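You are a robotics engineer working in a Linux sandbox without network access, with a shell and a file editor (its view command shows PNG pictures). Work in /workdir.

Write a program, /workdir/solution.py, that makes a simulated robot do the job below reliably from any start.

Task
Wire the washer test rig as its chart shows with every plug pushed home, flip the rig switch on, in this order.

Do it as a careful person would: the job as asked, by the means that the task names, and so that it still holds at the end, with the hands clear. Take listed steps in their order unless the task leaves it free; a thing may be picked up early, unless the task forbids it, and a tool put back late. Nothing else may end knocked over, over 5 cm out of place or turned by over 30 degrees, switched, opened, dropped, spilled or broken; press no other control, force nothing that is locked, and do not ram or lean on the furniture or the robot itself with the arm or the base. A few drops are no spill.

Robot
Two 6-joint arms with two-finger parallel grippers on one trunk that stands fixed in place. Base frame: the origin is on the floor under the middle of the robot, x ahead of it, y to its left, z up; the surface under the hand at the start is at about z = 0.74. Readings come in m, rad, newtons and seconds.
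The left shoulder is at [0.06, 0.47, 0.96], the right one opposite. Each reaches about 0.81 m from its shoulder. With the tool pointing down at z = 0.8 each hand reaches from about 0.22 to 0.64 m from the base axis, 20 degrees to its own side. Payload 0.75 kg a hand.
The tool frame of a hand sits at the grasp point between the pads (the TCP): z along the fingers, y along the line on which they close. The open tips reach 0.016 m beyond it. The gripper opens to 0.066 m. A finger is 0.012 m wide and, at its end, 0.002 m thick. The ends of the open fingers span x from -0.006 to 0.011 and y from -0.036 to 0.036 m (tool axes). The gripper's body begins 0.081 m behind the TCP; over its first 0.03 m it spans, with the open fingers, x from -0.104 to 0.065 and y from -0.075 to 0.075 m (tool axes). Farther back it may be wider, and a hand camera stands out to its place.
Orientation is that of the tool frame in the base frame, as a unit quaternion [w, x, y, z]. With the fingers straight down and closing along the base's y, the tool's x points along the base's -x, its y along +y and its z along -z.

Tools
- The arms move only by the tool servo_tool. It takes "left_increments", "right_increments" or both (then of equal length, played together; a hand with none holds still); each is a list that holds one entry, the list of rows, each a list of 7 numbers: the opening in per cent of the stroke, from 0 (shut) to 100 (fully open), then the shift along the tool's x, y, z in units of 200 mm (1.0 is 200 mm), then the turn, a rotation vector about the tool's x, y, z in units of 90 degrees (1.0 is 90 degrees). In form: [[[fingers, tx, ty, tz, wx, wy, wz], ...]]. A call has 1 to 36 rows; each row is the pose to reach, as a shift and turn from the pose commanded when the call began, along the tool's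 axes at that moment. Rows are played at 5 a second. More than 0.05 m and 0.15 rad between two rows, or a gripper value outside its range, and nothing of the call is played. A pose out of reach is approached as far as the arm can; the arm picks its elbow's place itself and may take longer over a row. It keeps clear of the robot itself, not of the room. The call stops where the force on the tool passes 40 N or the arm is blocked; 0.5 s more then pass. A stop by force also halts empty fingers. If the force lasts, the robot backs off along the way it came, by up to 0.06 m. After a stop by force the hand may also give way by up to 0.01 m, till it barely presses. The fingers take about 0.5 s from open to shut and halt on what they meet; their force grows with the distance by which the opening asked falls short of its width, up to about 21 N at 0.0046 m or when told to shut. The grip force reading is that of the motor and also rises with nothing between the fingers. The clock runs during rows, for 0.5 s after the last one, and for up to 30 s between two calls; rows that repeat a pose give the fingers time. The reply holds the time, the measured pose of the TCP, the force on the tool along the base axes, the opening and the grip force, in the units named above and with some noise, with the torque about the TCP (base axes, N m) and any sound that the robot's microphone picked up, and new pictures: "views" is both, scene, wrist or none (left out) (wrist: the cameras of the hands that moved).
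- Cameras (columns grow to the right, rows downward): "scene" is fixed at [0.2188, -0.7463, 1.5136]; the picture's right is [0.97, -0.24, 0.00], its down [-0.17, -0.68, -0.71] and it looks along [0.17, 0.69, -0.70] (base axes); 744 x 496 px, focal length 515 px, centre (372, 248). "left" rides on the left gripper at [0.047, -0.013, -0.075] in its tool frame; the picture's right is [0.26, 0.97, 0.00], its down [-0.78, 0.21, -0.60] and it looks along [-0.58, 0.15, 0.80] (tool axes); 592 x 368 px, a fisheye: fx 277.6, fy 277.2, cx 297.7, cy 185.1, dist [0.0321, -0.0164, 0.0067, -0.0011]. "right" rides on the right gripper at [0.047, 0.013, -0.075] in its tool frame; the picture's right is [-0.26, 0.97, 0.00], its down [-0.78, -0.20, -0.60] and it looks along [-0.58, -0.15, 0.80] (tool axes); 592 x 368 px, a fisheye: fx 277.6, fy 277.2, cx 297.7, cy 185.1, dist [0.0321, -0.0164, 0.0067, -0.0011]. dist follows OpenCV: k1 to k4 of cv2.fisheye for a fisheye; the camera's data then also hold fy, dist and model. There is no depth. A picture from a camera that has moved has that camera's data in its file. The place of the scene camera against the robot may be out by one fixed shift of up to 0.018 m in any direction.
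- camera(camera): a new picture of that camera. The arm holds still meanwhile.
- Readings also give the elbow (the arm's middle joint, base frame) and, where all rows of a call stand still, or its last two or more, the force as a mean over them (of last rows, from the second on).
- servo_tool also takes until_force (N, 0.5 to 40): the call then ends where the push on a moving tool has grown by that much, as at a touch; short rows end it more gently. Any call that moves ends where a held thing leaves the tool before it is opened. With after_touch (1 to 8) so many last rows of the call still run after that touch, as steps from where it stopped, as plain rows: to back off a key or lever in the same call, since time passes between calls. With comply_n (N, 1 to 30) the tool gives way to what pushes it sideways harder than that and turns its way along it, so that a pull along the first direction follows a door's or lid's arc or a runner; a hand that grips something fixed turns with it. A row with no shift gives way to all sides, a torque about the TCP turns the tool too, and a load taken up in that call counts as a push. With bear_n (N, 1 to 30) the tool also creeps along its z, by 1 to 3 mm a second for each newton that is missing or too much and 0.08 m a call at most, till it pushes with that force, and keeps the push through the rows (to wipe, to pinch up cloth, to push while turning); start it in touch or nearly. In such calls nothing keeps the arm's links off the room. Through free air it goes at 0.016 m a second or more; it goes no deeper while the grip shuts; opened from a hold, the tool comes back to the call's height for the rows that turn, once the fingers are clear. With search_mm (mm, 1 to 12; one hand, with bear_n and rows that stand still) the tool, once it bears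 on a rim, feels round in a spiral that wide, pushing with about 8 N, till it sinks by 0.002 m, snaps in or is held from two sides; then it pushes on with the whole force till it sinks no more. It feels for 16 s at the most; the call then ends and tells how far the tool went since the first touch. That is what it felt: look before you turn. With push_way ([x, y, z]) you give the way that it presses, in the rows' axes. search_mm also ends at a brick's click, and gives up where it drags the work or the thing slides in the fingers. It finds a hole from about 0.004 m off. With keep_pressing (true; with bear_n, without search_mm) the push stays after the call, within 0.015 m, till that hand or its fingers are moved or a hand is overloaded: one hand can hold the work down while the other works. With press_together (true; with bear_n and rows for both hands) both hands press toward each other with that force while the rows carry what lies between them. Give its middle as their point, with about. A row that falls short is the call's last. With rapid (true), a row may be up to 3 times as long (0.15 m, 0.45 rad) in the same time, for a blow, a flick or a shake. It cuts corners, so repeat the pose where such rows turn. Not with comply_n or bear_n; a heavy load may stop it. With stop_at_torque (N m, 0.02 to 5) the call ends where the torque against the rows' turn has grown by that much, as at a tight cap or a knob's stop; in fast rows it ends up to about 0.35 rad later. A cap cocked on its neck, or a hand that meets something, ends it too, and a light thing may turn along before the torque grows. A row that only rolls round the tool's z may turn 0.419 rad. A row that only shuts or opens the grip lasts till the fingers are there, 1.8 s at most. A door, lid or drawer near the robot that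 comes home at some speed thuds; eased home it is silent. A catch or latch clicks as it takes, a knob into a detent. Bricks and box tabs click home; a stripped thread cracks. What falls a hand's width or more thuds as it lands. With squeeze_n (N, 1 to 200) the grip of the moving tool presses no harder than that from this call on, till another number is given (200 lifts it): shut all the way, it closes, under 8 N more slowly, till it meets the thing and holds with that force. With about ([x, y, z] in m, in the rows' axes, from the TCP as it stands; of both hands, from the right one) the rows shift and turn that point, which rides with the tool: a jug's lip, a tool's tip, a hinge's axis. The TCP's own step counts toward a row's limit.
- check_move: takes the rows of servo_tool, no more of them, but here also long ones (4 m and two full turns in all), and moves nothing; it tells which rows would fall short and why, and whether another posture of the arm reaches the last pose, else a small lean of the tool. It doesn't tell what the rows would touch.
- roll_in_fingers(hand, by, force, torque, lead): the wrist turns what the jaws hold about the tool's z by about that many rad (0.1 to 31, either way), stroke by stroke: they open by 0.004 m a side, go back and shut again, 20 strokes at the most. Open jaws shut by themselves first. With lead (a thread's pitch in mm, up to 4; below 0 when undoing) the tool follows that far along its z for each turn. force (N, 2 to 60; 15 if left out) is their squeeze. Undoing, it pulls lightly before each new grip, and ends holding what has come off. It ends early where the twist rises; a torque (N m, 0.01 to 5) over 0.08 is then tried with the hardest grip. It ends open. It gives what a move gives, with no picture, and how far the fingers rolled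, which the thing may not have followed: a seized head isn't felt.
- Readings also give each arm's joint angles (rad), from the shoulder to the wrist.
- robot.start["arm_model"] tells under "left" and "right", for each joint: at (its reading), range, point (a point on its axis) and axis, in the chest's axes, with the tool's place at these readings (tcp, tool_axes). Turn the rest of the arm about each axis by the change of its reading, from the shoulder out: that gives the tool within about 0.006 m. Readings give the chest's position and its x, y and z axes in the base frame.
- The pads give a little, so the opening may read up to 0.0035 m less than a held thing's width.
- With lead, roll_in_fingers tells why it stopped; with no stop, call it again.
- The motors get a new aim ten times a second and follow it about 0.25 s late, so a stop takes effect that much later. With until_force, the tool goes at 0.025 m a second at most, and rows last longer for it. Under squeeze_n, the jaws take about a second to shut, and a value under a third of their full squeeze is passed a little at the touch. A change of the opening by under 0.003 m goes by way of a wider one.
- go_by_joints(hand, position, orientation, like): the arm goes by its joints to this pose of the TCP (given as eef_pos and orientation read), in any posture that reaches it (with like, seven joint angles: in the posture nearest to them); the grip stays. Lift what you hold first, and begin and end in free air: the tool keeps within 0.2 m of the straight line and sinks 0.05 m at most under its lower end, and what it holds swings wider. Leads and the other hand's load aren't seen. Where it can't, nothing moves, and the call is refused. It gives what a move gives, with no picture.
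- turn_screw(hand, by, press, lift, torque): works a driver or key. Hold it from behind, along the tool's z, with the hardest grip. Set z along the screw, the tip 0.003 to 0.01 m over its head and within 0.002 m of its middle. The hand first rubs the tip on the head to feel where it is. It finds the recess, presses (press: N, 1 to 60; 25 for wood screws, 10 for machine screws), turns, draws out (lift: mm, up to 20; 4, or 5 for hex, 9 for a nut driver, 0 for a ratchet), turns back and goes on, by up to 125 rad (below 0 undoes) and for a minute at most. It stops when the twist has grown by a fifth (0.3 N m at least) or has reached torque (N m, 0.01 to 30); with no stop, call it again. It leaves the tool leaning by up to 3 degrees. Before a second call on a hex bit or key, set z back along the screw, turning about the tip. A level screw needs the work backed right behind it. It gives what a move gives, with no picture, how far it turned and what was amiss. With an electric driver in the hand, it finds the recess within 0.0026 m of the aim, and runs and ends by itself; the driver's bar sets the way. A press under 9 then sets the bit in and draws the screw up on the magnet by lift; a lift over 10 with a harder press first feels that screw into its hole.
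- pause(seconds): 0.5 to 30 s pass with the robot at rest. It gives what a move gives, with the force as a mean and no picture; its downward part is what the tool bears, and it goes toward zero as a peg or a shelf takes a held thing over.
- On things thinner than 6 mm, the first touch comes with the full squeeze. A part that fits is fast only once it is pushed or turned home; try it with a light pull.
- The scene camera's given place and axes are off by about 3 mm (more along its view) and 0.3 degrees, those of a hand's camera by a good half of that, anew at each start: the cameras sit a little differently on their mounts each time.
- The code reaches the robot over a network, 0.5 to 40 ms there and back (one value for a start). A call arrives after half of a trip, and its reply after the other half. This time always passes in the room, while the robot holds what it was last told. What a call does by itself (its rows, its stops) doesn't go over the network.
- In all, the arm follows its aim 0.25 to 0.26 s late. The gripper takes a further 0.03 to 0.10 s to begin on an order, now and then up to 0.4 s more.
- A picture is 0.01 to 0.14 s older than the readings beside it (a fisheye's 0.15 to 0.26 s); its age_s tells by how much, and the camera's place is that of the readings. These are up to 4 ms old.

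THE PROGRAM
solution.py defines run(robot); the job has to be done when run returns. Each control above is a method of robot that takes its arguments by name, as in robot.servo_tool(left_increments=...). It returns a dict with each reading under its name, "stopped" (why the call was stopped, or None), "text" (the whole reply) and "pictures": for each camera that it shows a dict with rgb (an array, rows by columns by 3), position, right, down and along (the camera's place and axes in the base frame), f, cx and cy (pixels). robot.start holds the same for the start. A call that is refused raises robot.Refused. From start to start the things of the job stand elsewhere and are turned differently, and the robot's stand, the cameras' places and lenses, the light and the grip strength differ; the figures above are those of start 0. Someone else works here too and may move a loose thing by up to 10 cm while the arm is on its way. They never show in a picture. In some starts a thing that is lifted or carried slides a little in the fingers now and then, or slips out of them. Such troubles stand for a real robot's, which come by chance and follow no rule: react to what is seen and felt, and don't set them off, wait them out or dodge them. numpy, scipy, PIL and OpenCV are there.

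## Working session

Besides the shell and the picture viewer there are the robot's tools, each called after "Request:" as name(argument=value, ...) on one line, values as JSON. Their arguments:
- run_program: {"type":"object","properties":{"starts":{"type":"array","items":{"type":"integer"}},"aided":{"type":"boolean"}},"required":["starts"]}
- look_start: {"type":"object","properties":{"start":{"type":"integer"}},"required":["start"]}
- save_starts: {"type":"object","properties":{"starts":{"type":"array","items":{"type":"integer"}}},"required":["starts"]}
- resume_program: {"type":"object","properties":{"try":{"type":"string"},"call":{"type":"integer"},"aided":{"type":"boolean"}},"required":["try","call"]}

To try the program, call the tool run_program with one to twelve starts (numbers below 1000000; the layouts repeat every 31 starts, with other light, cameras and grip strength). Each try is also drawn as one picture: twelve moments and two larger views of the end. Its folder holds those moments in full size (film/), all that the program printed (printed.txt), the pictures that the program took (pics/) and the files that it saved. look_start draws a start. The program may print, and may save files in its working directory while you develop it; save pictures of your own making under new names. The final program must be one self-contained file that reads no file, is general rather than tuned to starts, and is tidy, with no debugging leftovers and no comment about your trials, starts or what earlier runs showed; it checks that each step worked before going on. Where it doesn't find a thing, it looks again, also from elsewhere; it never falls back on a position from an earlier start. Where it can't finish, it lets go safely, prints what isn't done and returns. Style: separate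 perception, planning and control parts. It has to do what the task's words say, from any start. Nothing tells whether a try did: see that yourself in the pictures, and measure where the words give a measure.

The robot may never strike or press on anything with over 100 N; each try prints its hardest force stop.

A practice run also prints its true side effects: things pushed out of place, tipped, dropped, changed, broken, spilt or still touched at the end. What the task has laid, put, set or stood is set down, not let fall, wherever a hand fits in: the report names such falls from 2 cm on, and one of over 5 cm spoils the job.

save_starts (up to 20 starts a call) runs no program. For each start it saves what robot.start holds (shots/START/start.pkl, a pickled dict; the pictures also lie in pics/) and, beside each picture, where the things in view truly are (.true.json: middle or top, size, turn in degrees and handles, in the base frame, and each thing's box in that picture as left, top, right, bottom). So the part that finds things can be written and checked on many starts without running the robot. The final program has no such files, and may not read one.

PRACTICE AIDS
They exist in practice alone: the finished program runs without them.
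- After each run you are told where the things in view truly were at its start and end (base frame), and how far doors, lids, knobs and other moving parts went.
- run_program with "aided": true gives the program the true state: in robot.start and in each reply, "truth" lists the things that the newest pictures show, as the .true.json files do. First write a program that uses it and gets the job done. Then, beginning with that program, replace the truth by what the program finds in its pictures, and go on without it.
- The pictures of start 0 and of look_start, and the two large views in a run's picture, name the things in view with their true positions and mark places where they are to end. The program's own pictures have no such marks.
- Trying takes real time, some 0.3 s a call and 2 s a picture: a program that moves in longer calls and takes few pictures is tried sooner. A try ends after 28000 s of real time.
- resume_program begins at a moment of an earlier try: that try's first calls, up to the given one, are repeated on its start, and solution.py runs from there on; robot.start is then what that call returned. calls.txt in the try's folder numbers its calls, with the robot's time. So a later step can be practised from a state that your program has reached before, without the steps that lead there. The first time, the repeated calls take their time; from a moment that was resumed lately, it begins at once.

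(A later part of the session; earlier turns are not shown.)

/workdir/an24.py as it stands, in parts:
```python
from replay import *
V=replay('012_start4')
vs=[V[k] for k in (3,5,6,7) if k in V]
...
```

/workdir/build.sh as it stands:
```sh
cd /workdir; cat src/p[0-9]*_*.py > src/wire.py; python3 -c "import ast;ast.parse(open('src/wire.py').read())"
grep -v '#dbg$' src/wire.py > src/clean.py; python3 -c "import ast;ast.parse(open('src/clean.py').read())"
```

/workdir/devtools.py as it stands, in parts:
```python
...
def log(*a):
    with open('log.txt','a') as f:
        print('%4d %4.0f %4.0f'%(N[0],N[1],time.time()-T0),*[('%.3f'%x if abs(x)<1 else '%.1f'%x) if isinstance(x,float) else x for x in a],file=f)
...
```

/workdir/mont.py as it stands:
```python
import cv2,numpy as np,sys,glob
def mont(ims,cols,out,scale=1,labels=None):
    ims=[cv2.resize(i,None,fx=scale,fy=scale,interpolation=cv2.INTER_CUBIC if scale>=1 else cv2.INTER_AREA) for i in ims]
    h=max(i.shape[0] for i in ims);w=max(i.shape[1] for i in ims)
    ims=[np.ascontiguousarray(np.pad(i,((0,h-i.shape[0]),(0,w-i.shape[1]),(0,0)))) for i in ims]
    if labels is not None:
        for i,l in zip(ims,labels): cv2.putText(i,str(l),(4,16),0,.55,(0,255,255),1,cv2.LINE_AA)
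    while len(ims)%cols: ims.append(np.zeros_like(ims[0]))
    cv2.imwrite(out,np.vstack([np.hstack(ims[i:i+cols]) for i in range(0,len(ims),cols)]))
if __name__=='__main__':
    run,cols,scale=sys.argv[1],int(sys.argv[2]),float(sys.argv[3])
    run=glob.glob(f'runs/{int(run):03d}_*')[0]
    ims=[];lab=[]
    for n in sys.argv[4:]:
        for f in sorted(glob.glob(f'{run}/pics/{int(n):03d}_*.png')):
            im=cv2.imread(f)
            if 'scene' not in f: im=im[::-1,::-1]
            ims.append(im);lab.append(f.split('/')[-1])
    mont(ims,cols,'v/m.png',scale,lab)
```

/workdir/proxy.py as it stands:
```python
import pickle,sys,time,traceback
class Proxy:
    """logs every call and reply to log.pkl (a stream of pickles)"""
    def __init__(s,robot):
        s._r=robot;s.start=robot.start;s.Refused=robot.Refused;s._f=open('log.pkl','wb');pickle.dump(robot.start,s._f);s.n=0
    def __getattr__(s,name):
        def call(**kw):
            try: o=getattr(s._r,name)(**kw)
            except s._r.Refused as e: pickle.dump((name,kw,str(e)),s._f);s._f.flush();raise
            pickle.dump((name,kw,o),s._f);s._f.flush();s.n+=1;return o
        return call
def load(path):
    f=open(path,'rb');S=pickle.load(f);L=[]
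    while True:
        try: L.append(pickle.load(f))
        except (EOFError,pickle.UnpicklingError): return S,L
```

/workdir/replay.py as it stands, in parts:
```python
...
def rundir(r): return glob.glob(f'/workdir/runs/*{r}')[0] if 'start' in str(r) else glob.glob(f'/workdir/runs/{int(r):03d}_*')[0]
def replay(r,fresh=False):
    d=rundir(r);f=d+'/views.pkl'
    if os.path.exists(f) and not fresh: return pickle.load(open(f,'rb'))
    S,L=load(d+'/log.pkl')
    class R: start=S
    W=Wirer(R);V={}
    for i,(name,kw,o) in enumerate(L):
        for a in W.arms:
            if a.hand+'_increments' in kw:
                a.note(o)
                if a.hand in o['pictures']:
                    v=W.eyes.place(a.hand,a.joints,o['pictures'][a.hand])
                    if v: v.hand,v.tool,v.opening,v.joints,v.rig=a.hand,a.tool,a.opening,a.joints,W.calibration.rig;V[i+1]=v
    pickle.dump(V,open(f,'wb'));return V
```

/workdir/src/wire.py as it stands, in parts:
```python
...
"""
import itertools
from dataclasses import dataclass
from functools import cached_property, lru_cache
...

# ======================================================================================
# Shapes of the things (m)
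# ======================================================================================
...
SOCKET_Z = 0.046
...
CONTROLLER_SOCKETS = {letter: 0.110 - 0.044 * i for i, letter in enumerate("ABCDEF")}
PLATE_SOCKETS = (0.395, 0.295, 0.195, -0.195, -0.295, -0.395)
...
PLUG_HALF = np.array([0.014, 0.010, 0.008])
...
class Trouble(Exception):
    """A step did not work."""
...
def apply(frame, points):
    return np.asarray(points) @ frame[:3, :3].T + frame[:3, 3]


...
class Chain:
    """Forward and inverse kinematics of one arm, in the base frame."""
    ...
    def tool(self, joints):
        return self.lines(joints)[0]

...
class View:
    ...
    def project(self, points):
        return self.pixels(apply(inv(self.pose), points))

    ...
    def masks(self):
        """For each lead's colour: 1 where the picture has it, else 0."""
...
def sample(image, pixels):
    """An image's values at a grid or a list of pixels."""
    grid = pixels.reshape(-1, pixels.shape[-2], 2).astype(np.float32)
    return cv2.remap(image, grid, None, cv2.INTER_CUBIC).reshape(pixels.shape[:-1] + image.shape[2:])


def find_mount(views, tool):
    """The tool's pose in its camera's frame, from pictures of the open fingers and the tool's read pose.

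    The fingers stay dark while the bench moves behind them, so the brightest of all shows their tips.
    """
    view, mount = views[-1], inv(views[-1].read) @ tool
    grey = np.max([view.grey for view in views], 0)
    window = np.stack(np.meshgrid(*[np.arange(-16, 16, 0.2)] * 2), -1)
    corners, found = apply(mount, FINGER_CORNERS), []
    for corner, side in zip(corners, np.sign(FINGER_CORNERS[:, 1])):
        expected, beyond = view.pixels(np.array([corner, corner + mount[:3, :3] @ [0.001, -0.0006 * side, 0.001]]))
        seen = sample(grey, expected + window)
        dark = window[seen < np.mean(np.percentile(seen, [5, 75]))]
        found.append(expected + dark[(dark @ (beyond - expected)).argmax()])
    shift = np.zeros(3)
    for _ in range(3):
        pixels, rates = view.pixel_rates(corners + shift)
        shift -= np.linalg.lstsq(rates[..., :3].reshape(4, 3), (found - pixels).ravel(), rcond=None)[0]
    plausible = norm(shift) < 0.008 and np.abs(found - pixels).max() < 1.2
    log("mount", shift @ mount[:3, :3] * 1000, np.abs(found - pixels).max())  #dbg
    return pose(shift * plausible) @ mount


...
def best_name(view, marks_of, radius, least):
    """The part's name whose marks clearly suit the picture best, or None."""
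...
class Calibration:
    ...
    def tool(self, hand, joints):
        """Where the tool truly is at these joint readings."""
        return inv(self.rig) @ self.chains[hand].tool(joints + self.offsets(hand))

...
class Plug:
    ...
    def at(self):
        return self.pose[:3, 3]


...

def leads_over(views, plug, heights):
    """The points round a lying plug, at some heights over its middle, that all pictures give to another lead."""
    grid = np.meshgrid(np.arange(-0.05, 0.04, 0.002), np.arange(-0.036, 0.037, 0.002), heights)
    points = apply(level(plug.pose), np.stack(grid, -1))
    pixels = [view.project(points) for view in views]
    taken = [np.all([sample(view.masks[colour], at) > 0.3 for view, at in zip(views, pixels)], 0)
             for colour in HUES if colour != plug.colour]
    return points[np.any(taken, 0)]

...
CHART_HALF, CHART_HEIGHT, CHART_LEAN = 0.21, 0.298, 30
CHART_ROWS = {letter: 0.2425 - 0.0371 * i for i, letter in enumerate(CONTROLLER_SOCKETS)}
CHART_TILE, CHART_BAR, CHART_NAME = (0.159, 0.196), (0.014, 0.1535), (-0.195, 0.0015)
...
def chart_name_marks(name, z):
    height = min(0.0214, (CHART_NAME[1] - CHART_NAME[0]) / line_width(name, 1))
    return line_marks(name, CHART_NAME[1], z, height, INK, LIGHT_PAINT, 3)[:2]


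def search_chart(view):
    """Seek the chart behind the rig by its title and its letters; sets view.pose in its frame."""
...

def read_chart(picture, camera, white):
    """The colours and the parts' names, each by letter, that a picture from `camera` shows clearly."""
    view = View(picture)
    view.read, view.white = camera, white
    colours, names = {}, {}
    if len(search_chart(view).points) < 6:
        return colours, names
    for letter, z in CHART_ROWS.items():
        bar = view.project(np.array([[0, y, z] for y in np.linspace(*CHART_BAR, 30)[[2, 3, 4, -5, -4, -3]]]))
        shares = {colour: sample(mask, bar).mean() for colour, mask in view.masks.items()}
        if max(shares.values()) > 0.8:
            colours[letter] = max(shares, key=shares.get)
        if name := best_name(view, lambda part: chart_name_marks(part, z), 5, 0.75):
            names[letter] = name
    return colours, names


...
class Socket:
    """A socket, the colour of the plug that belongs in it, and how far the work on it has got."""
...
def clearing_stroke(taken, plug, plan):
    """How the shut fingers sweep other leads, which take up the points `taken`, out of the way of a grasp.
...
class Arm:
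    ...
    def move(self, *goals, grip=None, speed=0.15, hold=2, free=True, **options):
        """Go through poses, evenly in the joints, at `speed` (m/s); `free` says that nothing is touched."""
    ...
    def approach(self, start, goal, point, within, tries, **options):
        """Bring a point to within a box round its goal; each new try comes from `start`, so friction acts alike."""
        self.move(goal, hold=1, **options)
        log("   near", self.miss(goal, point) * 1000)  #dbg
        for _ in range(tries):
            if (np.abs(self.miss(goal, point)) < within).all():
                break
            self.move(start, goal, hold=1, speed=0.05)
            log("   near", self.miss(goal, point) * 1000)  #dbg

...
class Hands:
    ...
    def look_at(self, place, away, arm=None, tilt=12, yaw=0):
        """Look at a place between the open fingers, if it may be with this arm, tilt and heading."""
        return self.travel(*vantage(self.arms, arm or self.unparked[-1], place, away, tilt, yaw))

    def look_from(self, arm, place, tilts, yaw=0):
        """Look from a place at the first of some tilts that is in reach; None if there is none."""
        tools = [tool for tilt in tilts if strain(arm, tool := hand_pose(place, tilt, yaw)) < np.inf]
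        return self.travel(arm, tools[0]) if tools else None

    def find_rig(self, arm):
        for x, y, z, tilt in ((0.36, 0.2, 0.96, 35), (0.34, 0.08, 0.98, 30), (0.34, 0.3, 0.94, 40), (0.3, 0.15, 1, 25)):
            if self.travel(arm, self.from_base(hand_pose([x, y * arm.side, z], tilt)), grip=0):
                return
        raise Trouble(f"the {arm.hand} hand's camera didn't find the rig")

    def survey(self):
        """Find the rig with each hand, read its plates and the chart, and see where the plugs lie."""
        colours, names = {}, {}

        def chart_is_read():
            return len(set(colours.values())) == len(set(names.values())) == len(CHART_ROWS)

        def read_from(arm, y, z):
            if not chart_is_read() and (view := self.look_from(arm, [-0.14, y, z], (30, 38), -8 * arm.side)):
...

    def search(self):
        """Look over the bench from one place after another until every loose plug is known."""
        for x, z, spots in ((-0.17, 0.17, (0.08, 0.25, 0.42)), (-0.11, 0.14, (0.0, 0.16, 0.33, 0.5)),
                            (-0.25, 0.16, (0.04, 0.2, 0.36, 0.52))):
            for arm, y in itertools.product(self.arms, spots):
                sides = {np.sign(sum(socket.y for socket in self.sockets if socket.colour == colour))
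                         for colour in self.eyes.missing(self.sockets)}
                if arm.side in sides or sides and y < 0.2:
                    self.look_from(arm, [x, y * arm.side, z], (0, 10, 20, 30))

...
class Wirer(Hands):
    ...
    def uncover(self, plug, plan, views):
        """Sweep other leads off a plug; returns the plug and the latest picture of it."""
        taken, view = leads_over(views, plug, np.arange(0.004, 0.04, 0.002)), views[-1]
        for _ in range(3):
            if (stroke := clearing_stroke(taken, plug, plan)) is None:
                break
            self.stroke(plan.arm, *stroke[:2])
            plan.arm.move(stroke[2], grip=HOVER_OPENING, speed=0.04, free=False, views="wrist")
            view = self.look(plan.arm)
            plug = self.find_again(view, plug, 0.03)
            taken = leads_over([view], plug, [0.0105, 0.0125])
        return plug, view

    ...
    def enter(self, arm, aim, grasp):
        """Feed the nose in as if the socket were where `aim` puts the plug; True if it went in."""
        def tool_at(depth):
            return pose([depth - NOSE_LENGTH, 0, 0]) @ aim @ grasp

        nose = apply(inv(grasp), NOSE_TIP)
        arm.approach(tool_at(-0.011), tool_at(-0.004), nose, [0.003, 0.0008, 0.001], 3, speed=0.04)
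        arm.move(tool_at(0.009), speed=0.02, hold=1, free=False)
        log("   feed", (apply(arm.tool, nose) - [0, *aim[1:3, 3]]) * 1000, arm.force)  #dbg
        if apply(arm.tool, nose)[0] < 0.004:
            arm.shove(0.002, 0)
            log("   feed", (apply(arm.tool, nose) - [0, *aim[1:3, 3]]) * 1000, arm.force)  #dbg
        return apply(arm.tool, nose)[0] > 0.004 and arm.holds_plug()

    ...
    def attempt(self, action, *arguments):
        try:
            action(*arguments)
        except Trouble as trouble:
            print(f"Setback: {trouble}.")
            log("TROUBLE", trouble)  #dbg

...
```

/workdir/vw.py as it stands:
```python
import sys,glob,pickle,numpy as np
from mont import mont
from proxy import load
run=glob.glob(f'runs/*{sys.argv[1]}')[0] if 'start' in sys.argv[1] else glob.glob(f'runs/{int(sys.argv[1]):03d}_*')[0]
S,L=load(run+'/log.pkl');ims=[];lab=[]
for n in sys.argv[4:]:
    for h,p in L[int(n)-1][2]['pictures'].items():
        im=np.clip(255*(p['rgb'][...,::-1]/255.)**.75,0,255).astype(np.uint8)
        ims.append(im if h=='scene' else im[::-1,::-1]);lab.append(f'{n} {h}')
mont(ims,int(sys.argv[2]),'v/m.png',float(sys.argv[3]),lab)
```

View /workdir/v/m.png

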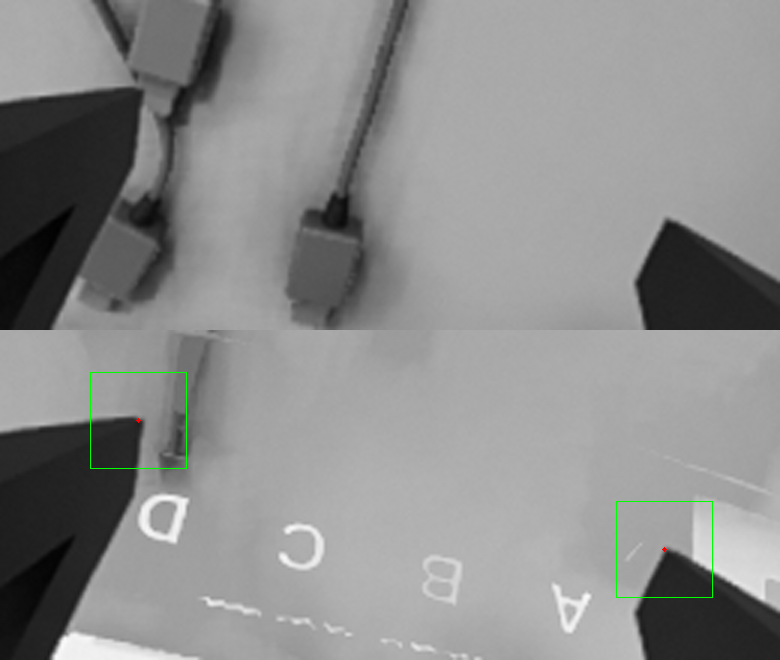

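```bash
cd /workdir; python3 - <<'E'
import re
def sub(f,a,b):
    s=open(f).read();assert s.count(a)==1,(f,a,s.count(a));open(f,'w').write(s.replace(a,b))
sub('src/p2_rig.py','''        dark = window[seen < np.mean(np.percentile(seen, [5, 75]))]
''','''        _, patches = cv2.connectedComponents(np.uint8(seen < np.mean(np.percentile(seen, [5, 60]))))
        dark = window[patches == 1 + np.bincount(patches.ravel(), minlength=2)[1:].argmax()]
''')
s=open('src/p4_chart.py').read()
a=s.index('def read_chart(');b=s.index('# ======================================================================================\n# Perception: the switch')
s=s[:a]+'''class Chart:
    """The colours and the parts' names by letter, gathered from as many pictures as it takes.

    `names_y` tells where along the rig the names are to be seen.
    """

    def __init__(self):
        self.colours, self.names = {}, {}
        self.names_y = 0.0

    def is_read(self):
        return len(set(self.colours.values())) == len(set(self.names.values())) == len(CHART_ROWS)

    def read(self, placed, rig):
        """Take in what a picture shows clearly, given the rig's pose in the base frame."""
        view = copy.copy(placed)
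        view.read = rig @ placed.pose
        if len(search_chart(view).points) < 6:
            return
        self.names_y = apply(placed.pose @ inv(view.pose), [0, -0.07, CHART_HEIGHT / 2])[1]
        for letter, z in CHART_ROWS.items():
            bar = view.project(np.array([[0, y, z] for y in np.linspace(*CHART_BAR, 30)[[2, 3, 4, -5, -4, -3]]]))
            shares = {colour: sample(mask, bar).mean() for colour, mask in view.masks.items()}
            if max(shares.values()) > 0.8:
                self.colours[letter] = max(shares, key=shares.get)
            if name := best_name(view, lambda part: chart_name_marks(part, z), 5, 0.75):
                self.names[letter] = name


'''+s[b:]
open('src/p4_chart.py','w').write(s)
sub('src/p0_head.py','import itertools\n','import copy\nimport itertools\n')
s=open('src/p7_job.py').read()
a=s.index('    def survey(self):');b=s.index('    def search(self):')
s=s[:a]+'''    def read_chart(self, arm, chart, aside, z):
        """Look at the chart from before its names, if it isn't read yet."""
        place = [-0.14, chart.names_y + aside, z]
        if not chart.is_read() and (view := self.look_from(arm, place, (30, 38), -8 * arm.side)):
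            chart.read(view, self.calibration.rig)
            log("chart", len(chart.colours), len(chart.names), chart.names_y)  #dbg

    def survey(self):
        """Find the rig with each hand, read its plates and the chart, and see where the plugs lie."""
        chart = Chart()
        for arm in self.arms:
            self.find_rig(arm)
            views = [self.look_from(arm, [-0.15, 0.03 * arm.side, 0.14], (40, 30))]
            self.read_chart(arm, chart, 0, 0.25)
            views += [self.look_from(arm, [-0.17, y * arm.side, 0.17], (0, 10, 20, 30)) for y in (0.08, 0.25, 0.42)]
            arm.mount = find_mount([view for view in views if view], arm.chain.tool(arm.joints))
        for arm, z, aside in itertools.product(self.arms[::-1], (0.22, 0.29), (0, -0.05, 0.05, 0.12, -0.12)):
            self.read_chart(arm, chart, aside, z)
        for away, y in itertools.product((0.08, 0.05, 0.12), PLATE_SOCKETS):
            if y not in self.eyes.plates.values():
                self.look_at([0, y, SOCKET_Z + 0.02], away, tilt=36)
        if not chart.is_read() or len(self.eyes.plates) < len(PLATE_SOCKETS):
            raise Trouble("the chart or the plates could not be read")
        for letter, y in CONTROLLER_SOCKETS.items():
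            colour, name = chart.colours[letter], chart.names[letter]
            self.sockets += [Socket(letter, y, colour), Socket(name, self.eyes.plates[name], colour)]

'''+s[b:]
open('src/p7_job.py','w').write(s)
sub('src/p7_job.py','''            taken = leads_over([view], plug, [0.0105, 0.0125])
''','''            taken = leads_over([view], plug, [0.0105, 0.0125], PLUG_HALF[1] - 0.002)
''')
sub('src/p7_job.py','''        taken, view = leads_over(views, plug, np.arange(0.004, 0.04, 0.002)), views[-1]
''','''        taken, view = leads_over(views, plug, np.arange(0.004, 0.04, 0.002), 0.036), views[-1]
''')
sub('src/p3_plug.py','''def leads_over(views, plug, heights):
    """The points round a lying plug, at some heights over its middle, that all pictures give to another lead."""
    grid = np.meshgrid(np.arange(-0.05, 0.04, 0.002), np.arange(-0.036, 0.037, 0.002), heights)
''','''def leads_over(views, plug, heights, half_width):
    """The points round a lying plug, at some heights over its middle, that all pictures give to another lead."""
    grid = np.meshgrid(np.arange(-0.05, 0.04, 0.002), np.arange(-half_width, half_width + 0.001, 0.002), heights)
''')
sub('src/p6_arm.py','''            self.move(start, goal, hold=1, speed=0.05)
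''','''            self.move(start, start, (start + goal) / 2 * 0 + start, hold=1)
            self.move(goal, hold=1, speed=0.04)
''')
sub('src/p6_arm.py','''            self.move(start, start, (start + goal) / 2 * 0 + start, hold=1)
''','''            self.move(start @ inv(goal) @ start, start, speed=0.04)
''')
sub('src/p7_job.py','[0.003, 0.0008, 0.001], 3','[0.003, 0.0012, 0.0013], 3')
E
sed -n '/def approach/,/def set_grip/p' src/p6_arm.py; sh build.sh; cp src/wire.py solution.py
cat > an25.py <<'E'
from replay import *
V=replay('012_start4')
S,L=load(rundir('012_start4')+'/log.pkl');ch=Chain(S,'left')
vs=[V[k] for k in (3,5,6,7)]
find_mount(vs,ch.tool(vs[-1].joints))
c=Chart()
for k in (4,11,18):
    c.read(V[k],V[k].rig);print(c.colours,c.names,c.names_y)
E
python3 an25.py; tail -1 log.txt
```

```text
    def approach(self, start, goal, point, within, tries, **options):
        """Bring a point to within a box round its goal; each new try comes from `start`, so friction acts alike."""
        self.move(goal, hold=1, **options)
        log("   near", self.miss(goal, point) * 1000)  #dbg
        for _ in range(tries):
            if (np.abs(self.miss(goal, point)) < within).all():
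                break
            self.move(start @ inv(goal) @ start, start, speed=0.04)
            self.move(goal, hold=1, speed=0.04)
            log("   near", self.miss(goal, point) * 1000)  #dbg

    def set_grip(self, grip, rows=3, **options):
{'A': 'BLUE', 'B': 'RED', 'C': 'PURPLE', 'D': 'GREEN', 'E': 'ORANGE', 'F': 'YELLOW'} {'A': 'DRAIN PUMP', 'C': 'MOTOR'} -0.16061389315701666
{'A': 'BLUE', 'B': 'RED', 'C': 'PURPLE', 'D': 'GREEN', 'E': 'ORANGE', 'F': 'YELLOW'} {'A': 'DRAIN PUMP', 'C': 'MOTOR'} -0.16047630516477157
{'A': 'BLUE', 'B': 'RED', 'C': 'PURPLE', 'D': 'GREEN', 'E': 'ORANGE', 'F': 'YELLOW'} {'A': 'DRAIN PUMP', 'C': 'MOTOR', 'B': 'DOOR LOCK', 'D': 'INLET VALVE', 'E': 'HEAT SENSOR'} -0.16197185604402947
   0    0    0 mount [0.1 0.2 0.2] 0.195
```

Request:
run_program(starts=[35,36,41,54])

```text
start 35: the program ran to its end; ended at 433 s after 236 calls; force stops 0; side effects: none; picture: runs/013_start35/film.png
truly, at the start (base frame, m): blue lead middle [0.332, 0.278, 0.743]; blue plug middle [0.456, 0.076, 0.748], turned -91.0 degrees; blue plug middle [0.463, 0.476, 0.748], turned -91.0 degrees; green lead middle [0.275, 0.288, 0.739]; green plug middle [0.351, 0.132, 0.748], turned -99.0 degrees; green plug middle [0.397, 0.416, 0.748], turned -97.0 degrees; red lead middle [0.375, 0.337, 0.743]; red plug middle [0.41, 0.24, 0.748], turned -111.0 degrees; red plug middle [0.475, 0.408, 0.748], turned -111.0 degrees; yellow lead middle [0.412, -0.194, 0.743]; yellow plug middle [0.484, -0.106, 0.748], turned -92.0 degrees; yellow plug middle [0.479, -0.286, 0.748], turned -92.0 degrees; orange lead middle [0.36, -0.173, 0.743]; orange plug middle [0.481, -0.046, 0.748], turned -99.0 degrees; orange plug middle [0.434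, -0.332, 0.748], turned -99.0 degrees; purple lead middle [0.339, -0.203, 0.743]
truly, at the end (base frame, m): blue lead middle [0.38, 0.295, 0.754]; blue plug middle [0.526, 0.16, 0.785], turned -90.0 degrees; blue plug middle [0.526, 0.445, 0.786], turned -90.0 degrees; green lead middle [0.436, 0.187, 0.766]; green plug middle [0.526, 0.028, 0.786], turned -90.0 degrees; green plug middle [0.526, 0.345, 0.786], turned -89.0 degrees; red lead middle [0.452, 0.164, 0.769]; red plug middle [0.526, 0.116, 0.786], turned -90.0 degrees; red plug middle [0.526, 0.245, 0.786], turned -90.0 degrees; yellow lead middle [0.447, -0.104, 0.765]; yellow plug middle [0.526, -0.06, 0.786], turned -90.0 degrees; yellow plug middle [0.526, -0.145, 0.786], turned -90.0 degrees; orange lead middle [0.429, -0.129, 0.761]; orange plug middle [0.526, -0.016, 0.786], turned -90.0 degrees; orange plug middle [0.525, -0.245, 0.786], turned -90.0 degrees; purple lead middle [0.401, -0.141, 0.755]
Done: every plug is home and the rig is switched on.

start 36: the program ran to its end; ended at 365 s after 204 calls; force stops 0; side effects: none; picture: runs/013_start36/film.png
truly, at the start (base frame, m): blue lead middle [0.249, 0.285, 0.743]; blue plug middle [0.382, 0.088, 0.748], turned -89.0 degrees; blue plug middle [0.372, 0.488, 0.748], turned -89.0 degrees; green lead middle [0.325, 0.269, 0.743]; green plug middle [0.428, 0.127, 0.748], turned -88.0 degrees; green plug middle [0.42, 0.417, 0.748], turned -88.0 degrees; red lead middle [0.282, 0.297, 0.744]; red plug middle [0.36, 0.214, 0.748], turned -84.0 degrees; red plug middle [0.342, 0.393, 0.748], turned -84.0 degrees; yellow lead middle [0.261, -0.097, 0.745]; yellow plug middle [0.329, -0.007, 0.748],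 turned -90.0 degrees; yellow plug middle [0.331, -0.187, 0.748], turned -90.0 degrees; orange lead middle [0.294, -0.212, 0.743]; orange plug middle [0.37, -0.055, 0.748], turned -81.0 degrees; orange plug middle [0.414, -0.341, 0.748], turned -84.0 degrees; purple lead middle [0.215, -0.17, 0.715]
truly, at the end (base frame, m): blue lead middle [0.33, 0.296, 0.755]; blue plug middle [0.476, 0.16, 0.786], turned -90.0 degrees; blue plug middle [0.476, 0.445, 0.786], turned -90.0 degrees; green lead middle [0.387, 0.187, 0.765]; green plug middle [0.476, 0.028, 0.786], turned -90.0 degrees; green plug middle [0.476, 0.345, 0.786], turned -90.0 degrees; red lead middle [0.401, 0.18, 0.767]; red plug middle [0.476, 0.115, 0.786], turned -89.0 degrees; red plug middle [0.476, 0.245, 0.785], turned -90.0 degrees; yellow lead middle [0.395, -0.105, 0.77]; yellow plug middle [0.476, -0.06, 0.786], turned -91.0 degrees; yellow plug middle [0.476, -0.145, 0.786], turned -90.0 degrees; orange lead middle [0.367, -0.128, 0.759]; orange plug middle [0.476, -0.016, 0.786], turned -90.0 degrees; orange plug middle [0.475, -0.245, 0.786], turned -90.0 degrees; purple lead middle [0.35, -0.14, 0.754]
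Done: every plug is home and the rig is switched on.

start 41: the program ran to its end; ended at 473 s after 263 calls; force stops 0; side effects: none; picture: runs/013_start41/film.png
truly, at the start (base frame, m): blue lead middle [0.281, 0.135, 0.725]; blue plug middle [0.424, -0.052, 0.748], turned -87.0 degrees; blue plug middle [0.391, 0.347, 0.748], turned -83.0 degrees; green lead middle [0.327, 0.124, 0.743]; green plug middle [0.444, -0.007, 0.748], turned -82.0 degrees; green plug middle [0.405, 0.281, 0.748], turned -82.0 degrees; red lead middle [0.401, 0.189, 0.743]; red plug middle [0.458, 0.093, 0.748], turned -98.0 degrees; red plug middle [0.483, 0.271, 0.748], turned -98.0 degrees; yellow lead middle [0.298, -0.261, 0.746]; yellow plug middle [0.369, -0.167, 0.748], turned -85.0 degrees; yellow plug middle [0.368, -0.345, 0.749], turned -84.0 degrees; orange lead middle [0.322, -0.276, 0.743]; orange plug middle [0.349, -0.103, 0.748], turned -65.0 degrees; orange plug middle [0.472, -0.366, 0.748], turned -62.0 degrees; purple lead middle [0.346, -0.336, 0.743]
truly, at the end (base frame, m): blue lead middle [0.383, 0.15, 0.754]; blue plug middle [0.526, 0.01, 0.785], turned -90.0 degrees; blue plug middle [0.526, 0.295, 0.785], turned -90.0 degrees; green lead middle [0.438, 0.036, 0.767]; green plug middle [0.526, -0.122, 0.786], turned -90.0 degrees; green plug middle [0.525, 0.195, 0.786], turned -90.0 degrees; red lead middle [0.45, 0.028, 0.767]; red plug middle [0.526, -0.034, 0.786], turned -90.0 degrees; red plug middle [0.526, 0.095, 0.786], turned -90.0 degrees; yellow lead middle [0.446, -0.255, 0.77]; yellow plug middle [0.526, -0.21, 0.786], turned -90.0 degrees; yellow plug middle [0.526, -0.295, 0.786], turned -90.0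 degrees; orange lead middle [0.417, -0.278, 0.76]; orange plug middle [0.526, -0.166, 0.786], turned -90.0 degrees; orange plug middle [0.526, -0.395, 0.786], turned -90.0 degrees; purple lead middle [0.405, -0.29, 0.754]
Setback: the fingers didn't get hold of the RED plug.
Done: every plug is home and the rig is switched on.

start 54: the program ran to its end; ended at 369 s after 211 calls; force stops 0; side effects: none; picture: runs/013_start54/film.png
truly, at the start (base frame, m): blue lead middle [0.341, 0.353, 0.743]; blue plug middle [0.465, 0.151, 0.748], turned -91.0 degrees; blue plug middle [0.473, 0.551, 0.748], turned -91.0 degrees; green lead middle [0.346, 0.344, 0.743]; green plug middle [0.434, 0.192, 0.748], turned -94.0 degrees; green plug middle [0.455, 0.481, 0.748], turned -94.0 degrees; red lead middle [0.385, 0.347, 0.743]; red plug middle [0.428, 0.242, 0.748], turned -105.0 degrees; red plug middle [0.474, 0.416, 0.748], turned -105.0 degrees; yellow lead middle [0.323, -0.129, 0.743]; yellow plug middle [0.39, -0.037, 0.748], turned -88.0 degrees; yellow plug middle [0.396, -0.217, 0.748], turned -88.0 degrees; orange lead middle [0.372, -0.139, 0.743]; orange plug middle [0.463, 0.011, 0.748], turned -87.0 degrees; orange plug middle [0.478, -0.278, 0.748], turned -87.0 degrees; purple lead middle [0.293, -0.143, 0.742]
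truly, at the end (base frame, m): blue lead middle [0.379, 0.354, 0.755]; blue plug middle [0.526, 0.21, 0.786], turned -90.0 degrees; blue plug middle [0.526, 0.495, 0.786], turned -90.0 degrees; green lead middle [0.434, 0.236, 0.769]; green plug middle [0.526, 0.078, 0.786], turned -90.0 degrees; green plug middle [0.526, 0.395, 0.786], turned -90.0 degrees; red lead middle [0.449, 0.231, 0.772]; red plug middle [0.525, 0.165, 0.786], turned -89.0 degrees; red plug middle [0.526, 0.295, 0.787], turned -91.0 degrees; yellow lead middle [0.447, -0.056, 0.767]; yellow plug middle [0.526, -0.01, 0.785], turned -89.0 degrees; yellow plug middle [0.526, -0.095, 0.786], turned -89.0 degrees; orange lead middle [0.418, -0.082, 0.76]; orange plug middle [0.525, 0.034, 0.786], turned -90.0 degrees; orange plug middle [0.526, -0.195, 0.786], turned -90.0 degrees; purple lead middle [0.399, -0.086, 0.756]
Done: every plug is home and the rig is switched on.
```

```bash
cd /workdir; cat > summ.py <<'E'
import sys,glob,re,numpy as np
for d in sorted(sum([glob.glob(f'runs/{int(a):03d}_*') for a in sys.argv[1:]],[])):
    L=open(d+'/log.txt').read().splitlines();print('==',d,L[-1][:15])
    cur='';mx=0;near=0;snaps=0
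    for i,l in enumerate(L):
        b=l[15:].strip();w=b.split()
        if not w: continue
        n=[float(x) for x in re.findall(r'-?\d+\.?\d*',b)]
        if w[0]=='wire': cur=' '.join(b.split('[')[0].split()[1:])
        show=False
        if w[0] in('TROUBLE','STOPPED','REFUSED','stroke') or w[0]=='TEXT' and 'click' not in b: show=True
        if w[0]=='mount': show=n[3]>.8
        if w[0]=='chart': show=n[1]<6
        if w[0]=='plan': show=n[0]>4.5 or n[-1]<40
        if w[0]=='seen': show=n[4]<.78
        if w[0]=='held': show=n[0]<.62 or abs(n[1])>3.5 or abs(n[2])>1 or abs(n[3])>3.5 or abs(n[5])>100
        if w[0]=='feed': show=n[0]<4
        if w[0]=='down': show=np.linalg.norm(n[:3])>3
        if w[0]=='push':
            mx=max(mx,np.linalg.norm(n[3:6]));snaps+=b.endswith('True')
            show=not b.endswith('True') and 'push' not in L[i+1]
        if w[0] in('seated','inspect'): show=n[0]<.7 or n[1]<-1.8
        if w[0]=='near': near+=1
        if w[0]=='switch': show=.15<n[0]<.85
        if show: print(l[:4],cur,'|',b[:130])
    print('  max push %.0f near %d snaps %d'%(mx,near,snaps))
E
python3 summ.py 13
cat > ends.py <<'E'
import sys,glob,cv2,numpy as np
ims=[]
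for d in sorted(sum([glob.glob(f'runs/{int(a):03d}_*') for a in sys.argv[1:]],[])):
    im=cv2.imread(d+'/film.png')[600:,:];cv2.putText(im,d,(5,20),0,.7,(255,255,255),2);ims.append(im)
print(len(ims))
E
ls runs/013_start35/film; tail -3 runs/013_start35/calls.txt | cut -c1-200
```

```text
== runs/013_start35  235  429  413 
   4  | chart 6 3 -0.161
  34 YELLOW LEVEL SWITCH | held 0.720 [   0.3   -0.5   -0.4    3.6 -102.3   -1.2] marks 8
  49 GREEN INLET VALVE | stroke [-150.1  365.8   18.1] [-148.4  355.9   18.1] [-0.2 -0.1 -0.6] [-6.8  2.7  3. ]
  96 RED DOOR LOCK | stroke [-103.8  262.7   19.8] [-119.2  269.2   19.8] [ 2.9 -1.7  1.7] [ 7.6 -4.1 -3.9]
 115 BLUE DRAIN PUMP | down [3.2 0.7 1.2] [-5.1 -0.3  3.1]
 145 YELLOW F | stroke [ -59.5 -132.9   19. ] [ -61.8 -123.2   19. ] [-0.5 -0.8 -1.2] [-11.7 -13.6   1.8]
 149 YELLOW F | stroke [ -60.1 -128.6   19.2] [ -60.7 -118.6   19.2] [-0.5 -0.1 -1.3] [-11.9 -16.4   2. ]
 168 PURPLE C | stroke [-84.7 -48.6  19.3] [-87.1 -58.3  19.3] [ 0.  -1.8 -0.2] [-8.3 14.   2.3]
 175 PURPLE C | feed [ 0.9 -1.7 -1.2] [-26.6  20.8   9.3]
 176 PURPLE C | feed [ 1.3 -1.6 -1.6] [-27.6  21.8  10.5]
 223 PURPLE MOTOR | inspect C 0.803 [ -2.3  -0.9   1.3 -10.9   3.6   1.6]
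 225 PURPLE MOTOR | inspect C 0.687 [-1.3 -0.4  0.7 13.2 -3.   2.8]
  max push 33 near 30 snaps 12
== runs/013_start36  203  361  343 
  13  | mount [-0.6  1.7 -0.2] 0.830
  43 BLUE DRAIN PUMP | plan left 5.3 15 0.004 -24 [-14. 395.  46.]
  48 BLUE DRAIN PUMP | held 0.812 [ 6.1  0.5 -0.3  7.7 -5.4  3.4] marks 3
 104 YELLOW F | stroke [-159.4  -44.9   19.9] [-160.5  -34.9   19.9] [ 0.2  0.2 -0.2] [-3.8 -9.5  2.6]
  max push 29 near 26 snaps 12
== runs/013_start41  262  470  469 
  18 RED B | plan left 1.2 25 0 0 [-150.    97.8    8. ]
  50 BLUE DRAIN PUMP | feed [ 0.7 -1.2 -3.2] [-23.9   6.1  10.6]
  81 YELLOW LEVEL SWITCH | stroke [-147.7 -238.9   19.6] [-149.6 -248.7   19.6] [1.6 0.8 0.3] [ 6.9  4.2 -5. ]
 129 BLUE A | stroke [-123.8   50.3   20.8] [-126.7   59.8   20.8] [ 1.6 -1.7  1.3] [  7.4 -14.4  -4.3]
 163 ORANGE E | stroke [-194.1   -6.6   19.2] [-184.5   -9.3   19.2] [-0.7  0.1 -0.9] [-6.4 -7.5  3.3]
 192 GREEN D | seen [-95.3  90.    7.5] 11.1 fit 0.764 up 0.999 marks 8
 196 GREEN D | stroke [-98.4  80.6  19.2] [-104.    98.7   19.2] [ 0.1 -1.5 -0.4] [ -6.5 -12.7   1.3]
 214 RED B | stroke [-110.7   45.9   20.8] [-132.2   47.7   20.8] [1.7 1.5 1.9] [ 6.6 13.2 -4.9]
 218 RED B | stroke [-112.4   52.6   20.9] [-132.7   48.9   20.9] [0.4 1.4 2.6] [ 6.6 12.1 -5.8]
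 222 RED B | stroke [-110.4   45.4   20.4] [-132.    48.7   20.4] [1.2 1.  1.6] [ 6.2 11.4 -5.3]
 225 RED B | down [-1.3  3.8  9.4] [-6.9 -4.8 12. ]
 227 RED B | TROUBLE the fingers didn't get hold of the RED plug
 232 RED B | stroke [-109.7   45.7   20.5] [-132.1   46.2   20.5] [1.4 0.2 0.6] [ 7.5 11.7 -4.6]
 237 RED B | held 0.750 [  4.6  -0.4  -0.4  -3.9 -16.4  -0.5] marks 10
 239 RED B | feed [ 2.2  0.7 -1.5] [-21.8 -21.3   6.7]
 249 RED B | inspect A 0.899 [-2.1 -0.4  1.4  9.4 -3.9  2.2]
  max push 33 near 31 snaps 12
== runs/013_start54  210  365  361 
  45 YELLOW F | stroke [-146.  -103.1   21.1] [-144.9  -93.8   21.1] [ 0.4 -1.1 -2. ] [ -4.2 -12.2   2.6]
 124 RED B | stroke [-118.6   72.1   18.8] [-122.8   81.2   18.8] [ 0.3 -2.  -0.3] [ 5.5 -7.6 -5.3]
 168 ORANGE E | stroke [-81.6 -85.   20.1] [-81.9 -95.   20.1] [-0.1 -0.3 -0.7] [-6.8 11.7  2.6]
 203 PURPLE MOTOR | switch 0.16216215 259
  max push 31 near 28 snaps 12
00_0s.png
01_25s.png
02_52s.png
03_70s.png
04_96s.png
05_120s.png
06_149s.png
07_189s.png
08_240s.png
09_284s.png
10_353s.png
11_433s.png
234 427.7 s servo_tool
235 428.9 s servo_tool
236 433.5 s servo_tool
```

View /workdir/runs/013_start41/crops.jpg

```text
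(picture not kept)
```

```bash
cd /workdir; sed -n 1,22p runs/013_start41/log.txt; awk '$1>=208 && $1<=250' runs/013_start41/log.txt; python3 vw.py 013_start41 3 1 210 211 215 219 228 233
```

```text
   6   18   22 mount [-2.7  0.2  1.1] 0.067
  10   31   38 chart 3 6 0.003
  13   40   47 mount [-0.9  0.6  0.7] 0.223
  14   45   53 chart 4 6 0.003
  15   49   58 chart 4 6 0.003
  16   52   64 chart 6 6 0.003
  16   52   64 order cost 1.7
  16   52   64 wire RED B [-81.7 194.7   7.2] -7.8
  18   62   71   seen [-81.7 193.3   7.6] -6.6 fit 0.964 up 1.000 marks 12
  18   62   74   plan left 1.2 25 0 0 [-150.    97.8    8. ]
  19   68   77   seen [-81.6 193.5   7.7] -7.5 fit 0.947 up 1.000 marks 5
  19   68   77   room [19. 19.]
  20   69   81    near [-1.2  1.  -1.1]
  21   70   81   down [ 0.7 -0.7  1. ] [-4.9  4.   3.3]
  22   72   82   shut 18.9
  28   81   93 order cost 1.9
  28   81   93 wire RED DOOR LOCK [-119.   291.     7.7] 8.6
  29   84   96   seen [-119.3  290.2    7.8] 8.8 fit 0.958 up 1.000 marks 11
  29   84   96   plan left 0.050 25 0 0 [-14. 195.  46.]
  30   87   98   seen [-118.9  290.1    7.6] 8.5 fit 0.959 up 1.000 marks 7
  30   87   98   room [19. 19.]
  31   88   99    near [-1.5  0.6  0.1]
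 209  380  380   seated D 0.854 [  1.1  -0.3  -0.7  -8.2 -15.3  -5. ]
 209  380  380 order cost 1.3
 209  380  380 wire RED B [-144.3   94.4    7.4] 1.3
 210  383  382   seen [-114.9   46.5    7.3] -15.3 fit 0.841 up 1.000 marks 14
 210  383  382   plan right 0.569 30 0 0 [-14.  66.  46.]
 211  386  384   seen [-116.3   47.4    8.8] -15.3 fit 0.928 up 1.000 marks 7
 214  390  389   stroke [-110.7   45.9   20.8] [-132.2   47.7   20.8] [1.7 1.5 1.9] [ 6.6 13.2 -4.9]
 215  391  391   seen [-116.7   47.5    8.9] -15.0 fit 0.927 up 1.000 marks 4
 218  396  395   stroke [-112.4   52.6   20.9] [-132.7   48.9   20.9] [0.4 1.4 2.6] [ 6.6 12.1 -5.8]
 219  397  398   seen [-116.    46.8    8.4] -14.4 fit 0.911 up 1.000 marks 4
 222  401  402   stroke [-110.4   45.4   20.4] [-132.    48.7   20.4] [1.2 1.  1.6] [ 6.2 11.4 -5.3]
 223  402  406   seen [-116.    46.9    8.5] -13.9 fit 0.937 up 1.000 marks 4
 223  402  406   room [ 8. 19.]
 224  404  408    near [0.8 1.1 1. ]
 225  405  410   down [-1.3  3.8  9.4] [-6.9 -4.8 12. ]
 225  405  410   shut 28.5
 227  407  413 TROUBLE the fingers didn't get hold of the RED plug
 227  407  413 order cost 2.0
 227  407  413 wire RED B [-116.    46.9    8.5] -13.9
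 228  409  415   seen [-115.    43.5    7.2] -12.7 fit 0.942 up 1.000 marks 12
 228  409  415   plan right 0.546 30 0 0 [-14.  66.  46.]
 229  411  417   seen [-116.1   44.1    8.5] -13.3 fit 0.913 up 1.000 marks 8
 232  415  421   stroke [-109.7   45.7   20.5] [-132.1   46.2   20.5] [1.4 0.2 0.6] [ 7.5 11.7 -4.6]
 233  417  424   seen [-115.9   43.9    8.6] -14.7 fit 0.797 up 0.999 marks 4
 233  417  424   room [19.  1.]
 234  418  426    near [0.1 0.3 0.2]
 235  419  428   down [0.2 1.3 1.1] [-5.7 -8.   3.8]
 236  420  430   shut 18.9
 237  423  435   held 0.750 [  4.6  -0.4  -0.4  -3.9 -16.4  -0.5] marks 10
 238  424  437    near [ 0.2  0.6 -0.5]
 239  426  439    feed [ 2.2  0.7 -1.5] [-21.8 -21.3   6.7]
 240  427  440    feed [ 6.5  0.1 -1. ] [-15.  -16.2   4. ]
 241  428  441    push [ 8.6  0.4 -1.1] [-24.1 -21.5   5.5] True False
 242  429  443    push [12.4  0.4 -1.3] [-22.9 -19.4   3.7] True True
 245  433  446   seated B 0.884 [ -0.4   0.    0.2   9.2 -11.9   9. ]
 246  437  448   inspect MOTOR 0.892 [ -0.2  -0.4  -0.9  -1.  -24.2  -0.8]
 246  437  448   inspect HEAT SENSOR 0.795 [ 0.1 -0.  -0.  -8.  -3.6 -0.1]
 247  439  450   inspect LEVEL SWITCH 0.943 [  0.5  -0.4  -0.2   8.  -21.1  12.6]
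 247  439  450   inspect F 0.794 [ -0.3  -0.3   0.3 -10.4 -16.7  -8.1]
 248  441  452   inspect E 0.955 [-0.9  0.6  0.9 27.8 -2.8  4.7]
 248  441  452   inspect D 0.869 [ 0.3 -0.1  0.   9.4 -1.3 -2.2]
 248  441  452   inspect C 0.754 [ -0.8  -0.2   0.7 -16.2   6.6  -0.5]
 249  443  454   inspect B 0.937 [-1.4  0.3  1.1 30.6 -1.4  5.8]
 249  443  454   inspect A 0.899 [-2.1 -0.4  1.4  9.4 -3.9  2.2]
```

View /workdir/v/m.png

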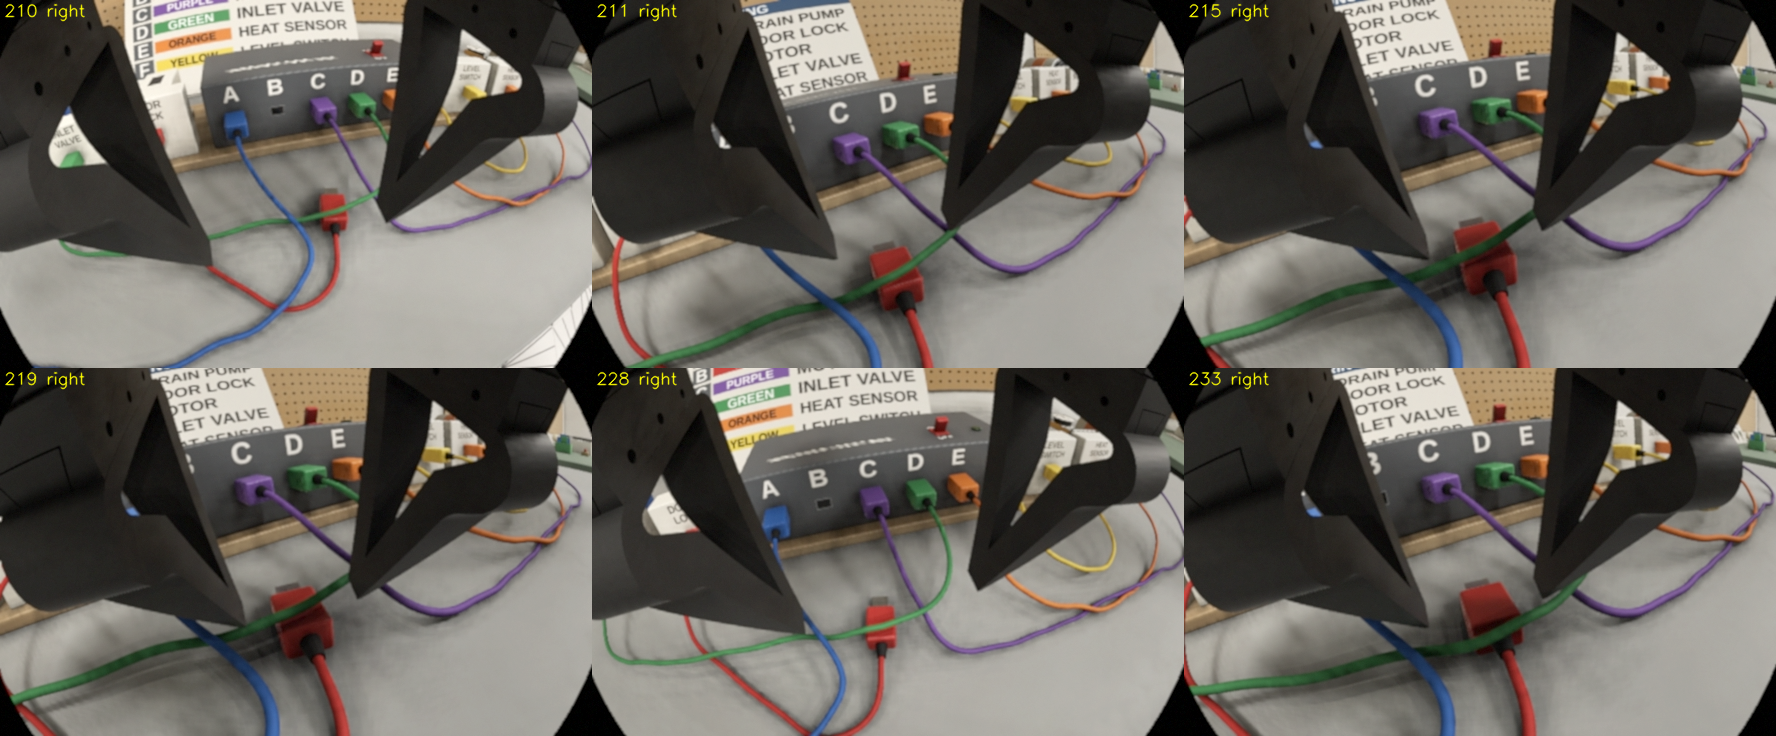

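```bash
cd /workdir; cat > ed.py <<'E'
def sub(f,a,b):
    f='/workdir/src/'+[x for x in __import__('os').listdir('/workdir/src') if x.startswith(f+'_')][0]
    s=open(f).read();assert s.count(a)==1,(f,a,s.count(a));open(f,'w').write(s.replace(a,b))
E
python3 - <<'E'
from ed import sub
sub('p5','def clearing_stroke(taken, plug, plan):','def clearing_stroke(taken, plug, plan, gap):')
sub('p5','''where they stop and over the grasp, all just above
    the plug's top; None''','''where they stop and over the grasp, all `gap` above
    the plug's top; None''')
sub('p5','PLUG_HALF[2] + 0.0015 - apply','PLUG_HALF[2] + gap - apply')
sub('p5','0.4 * pair[1].tries','0.4 * pair[1].setbacks')
sub('p7','''        for _ in range(3):
            if (stroke := clearing_stroke(taken, plug, plan)) is None:''','''        for gap in (0.001, -0.0005, -0.0015, -0.0025):
            if (stroke := clearing_stroke(taken, plug, plan, gap)) is None:''')
sub('p4','''    tries: int = 0
''','''    tries: int = 0
    setbacks: int = 0
''')
sub('p4','''        return plug.fit > 0.6 and plug.at[0] > -PLUG_HALF[0] - 0.0022
''','''        """Whether a plug shows at home; one that was heard to snap in is either that or well out."""
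        return plug.fit > 0.6 and plug.at[0] > -PLUG_HALF[0] - (0.0035 if self.latched else 0.0022)
''')
sub('p7','''        try:
            action(*arguments)
        except Trouble as trouble:
            print(f"Setback: {trouble}.")
            log("TROUBLE", trouble)  #dbg
''','''        """Do a step that may fail; False if it did."""
        try:
            action(*arguments)
        except Trouble as trouble:
            print(f"Setback: {trouble}.")
            log("TROUBLE", trouble)  #dbg
            return False
        return True
''')
sub('p7','''            self.attempt(self.wire, plug, socket)
''','''            socket.setbacks += not self.attempt(self.wire, plug, socket)
''')
E
sh build.sh; cp src/wire.py solution.py
```

```text
(no output)
```

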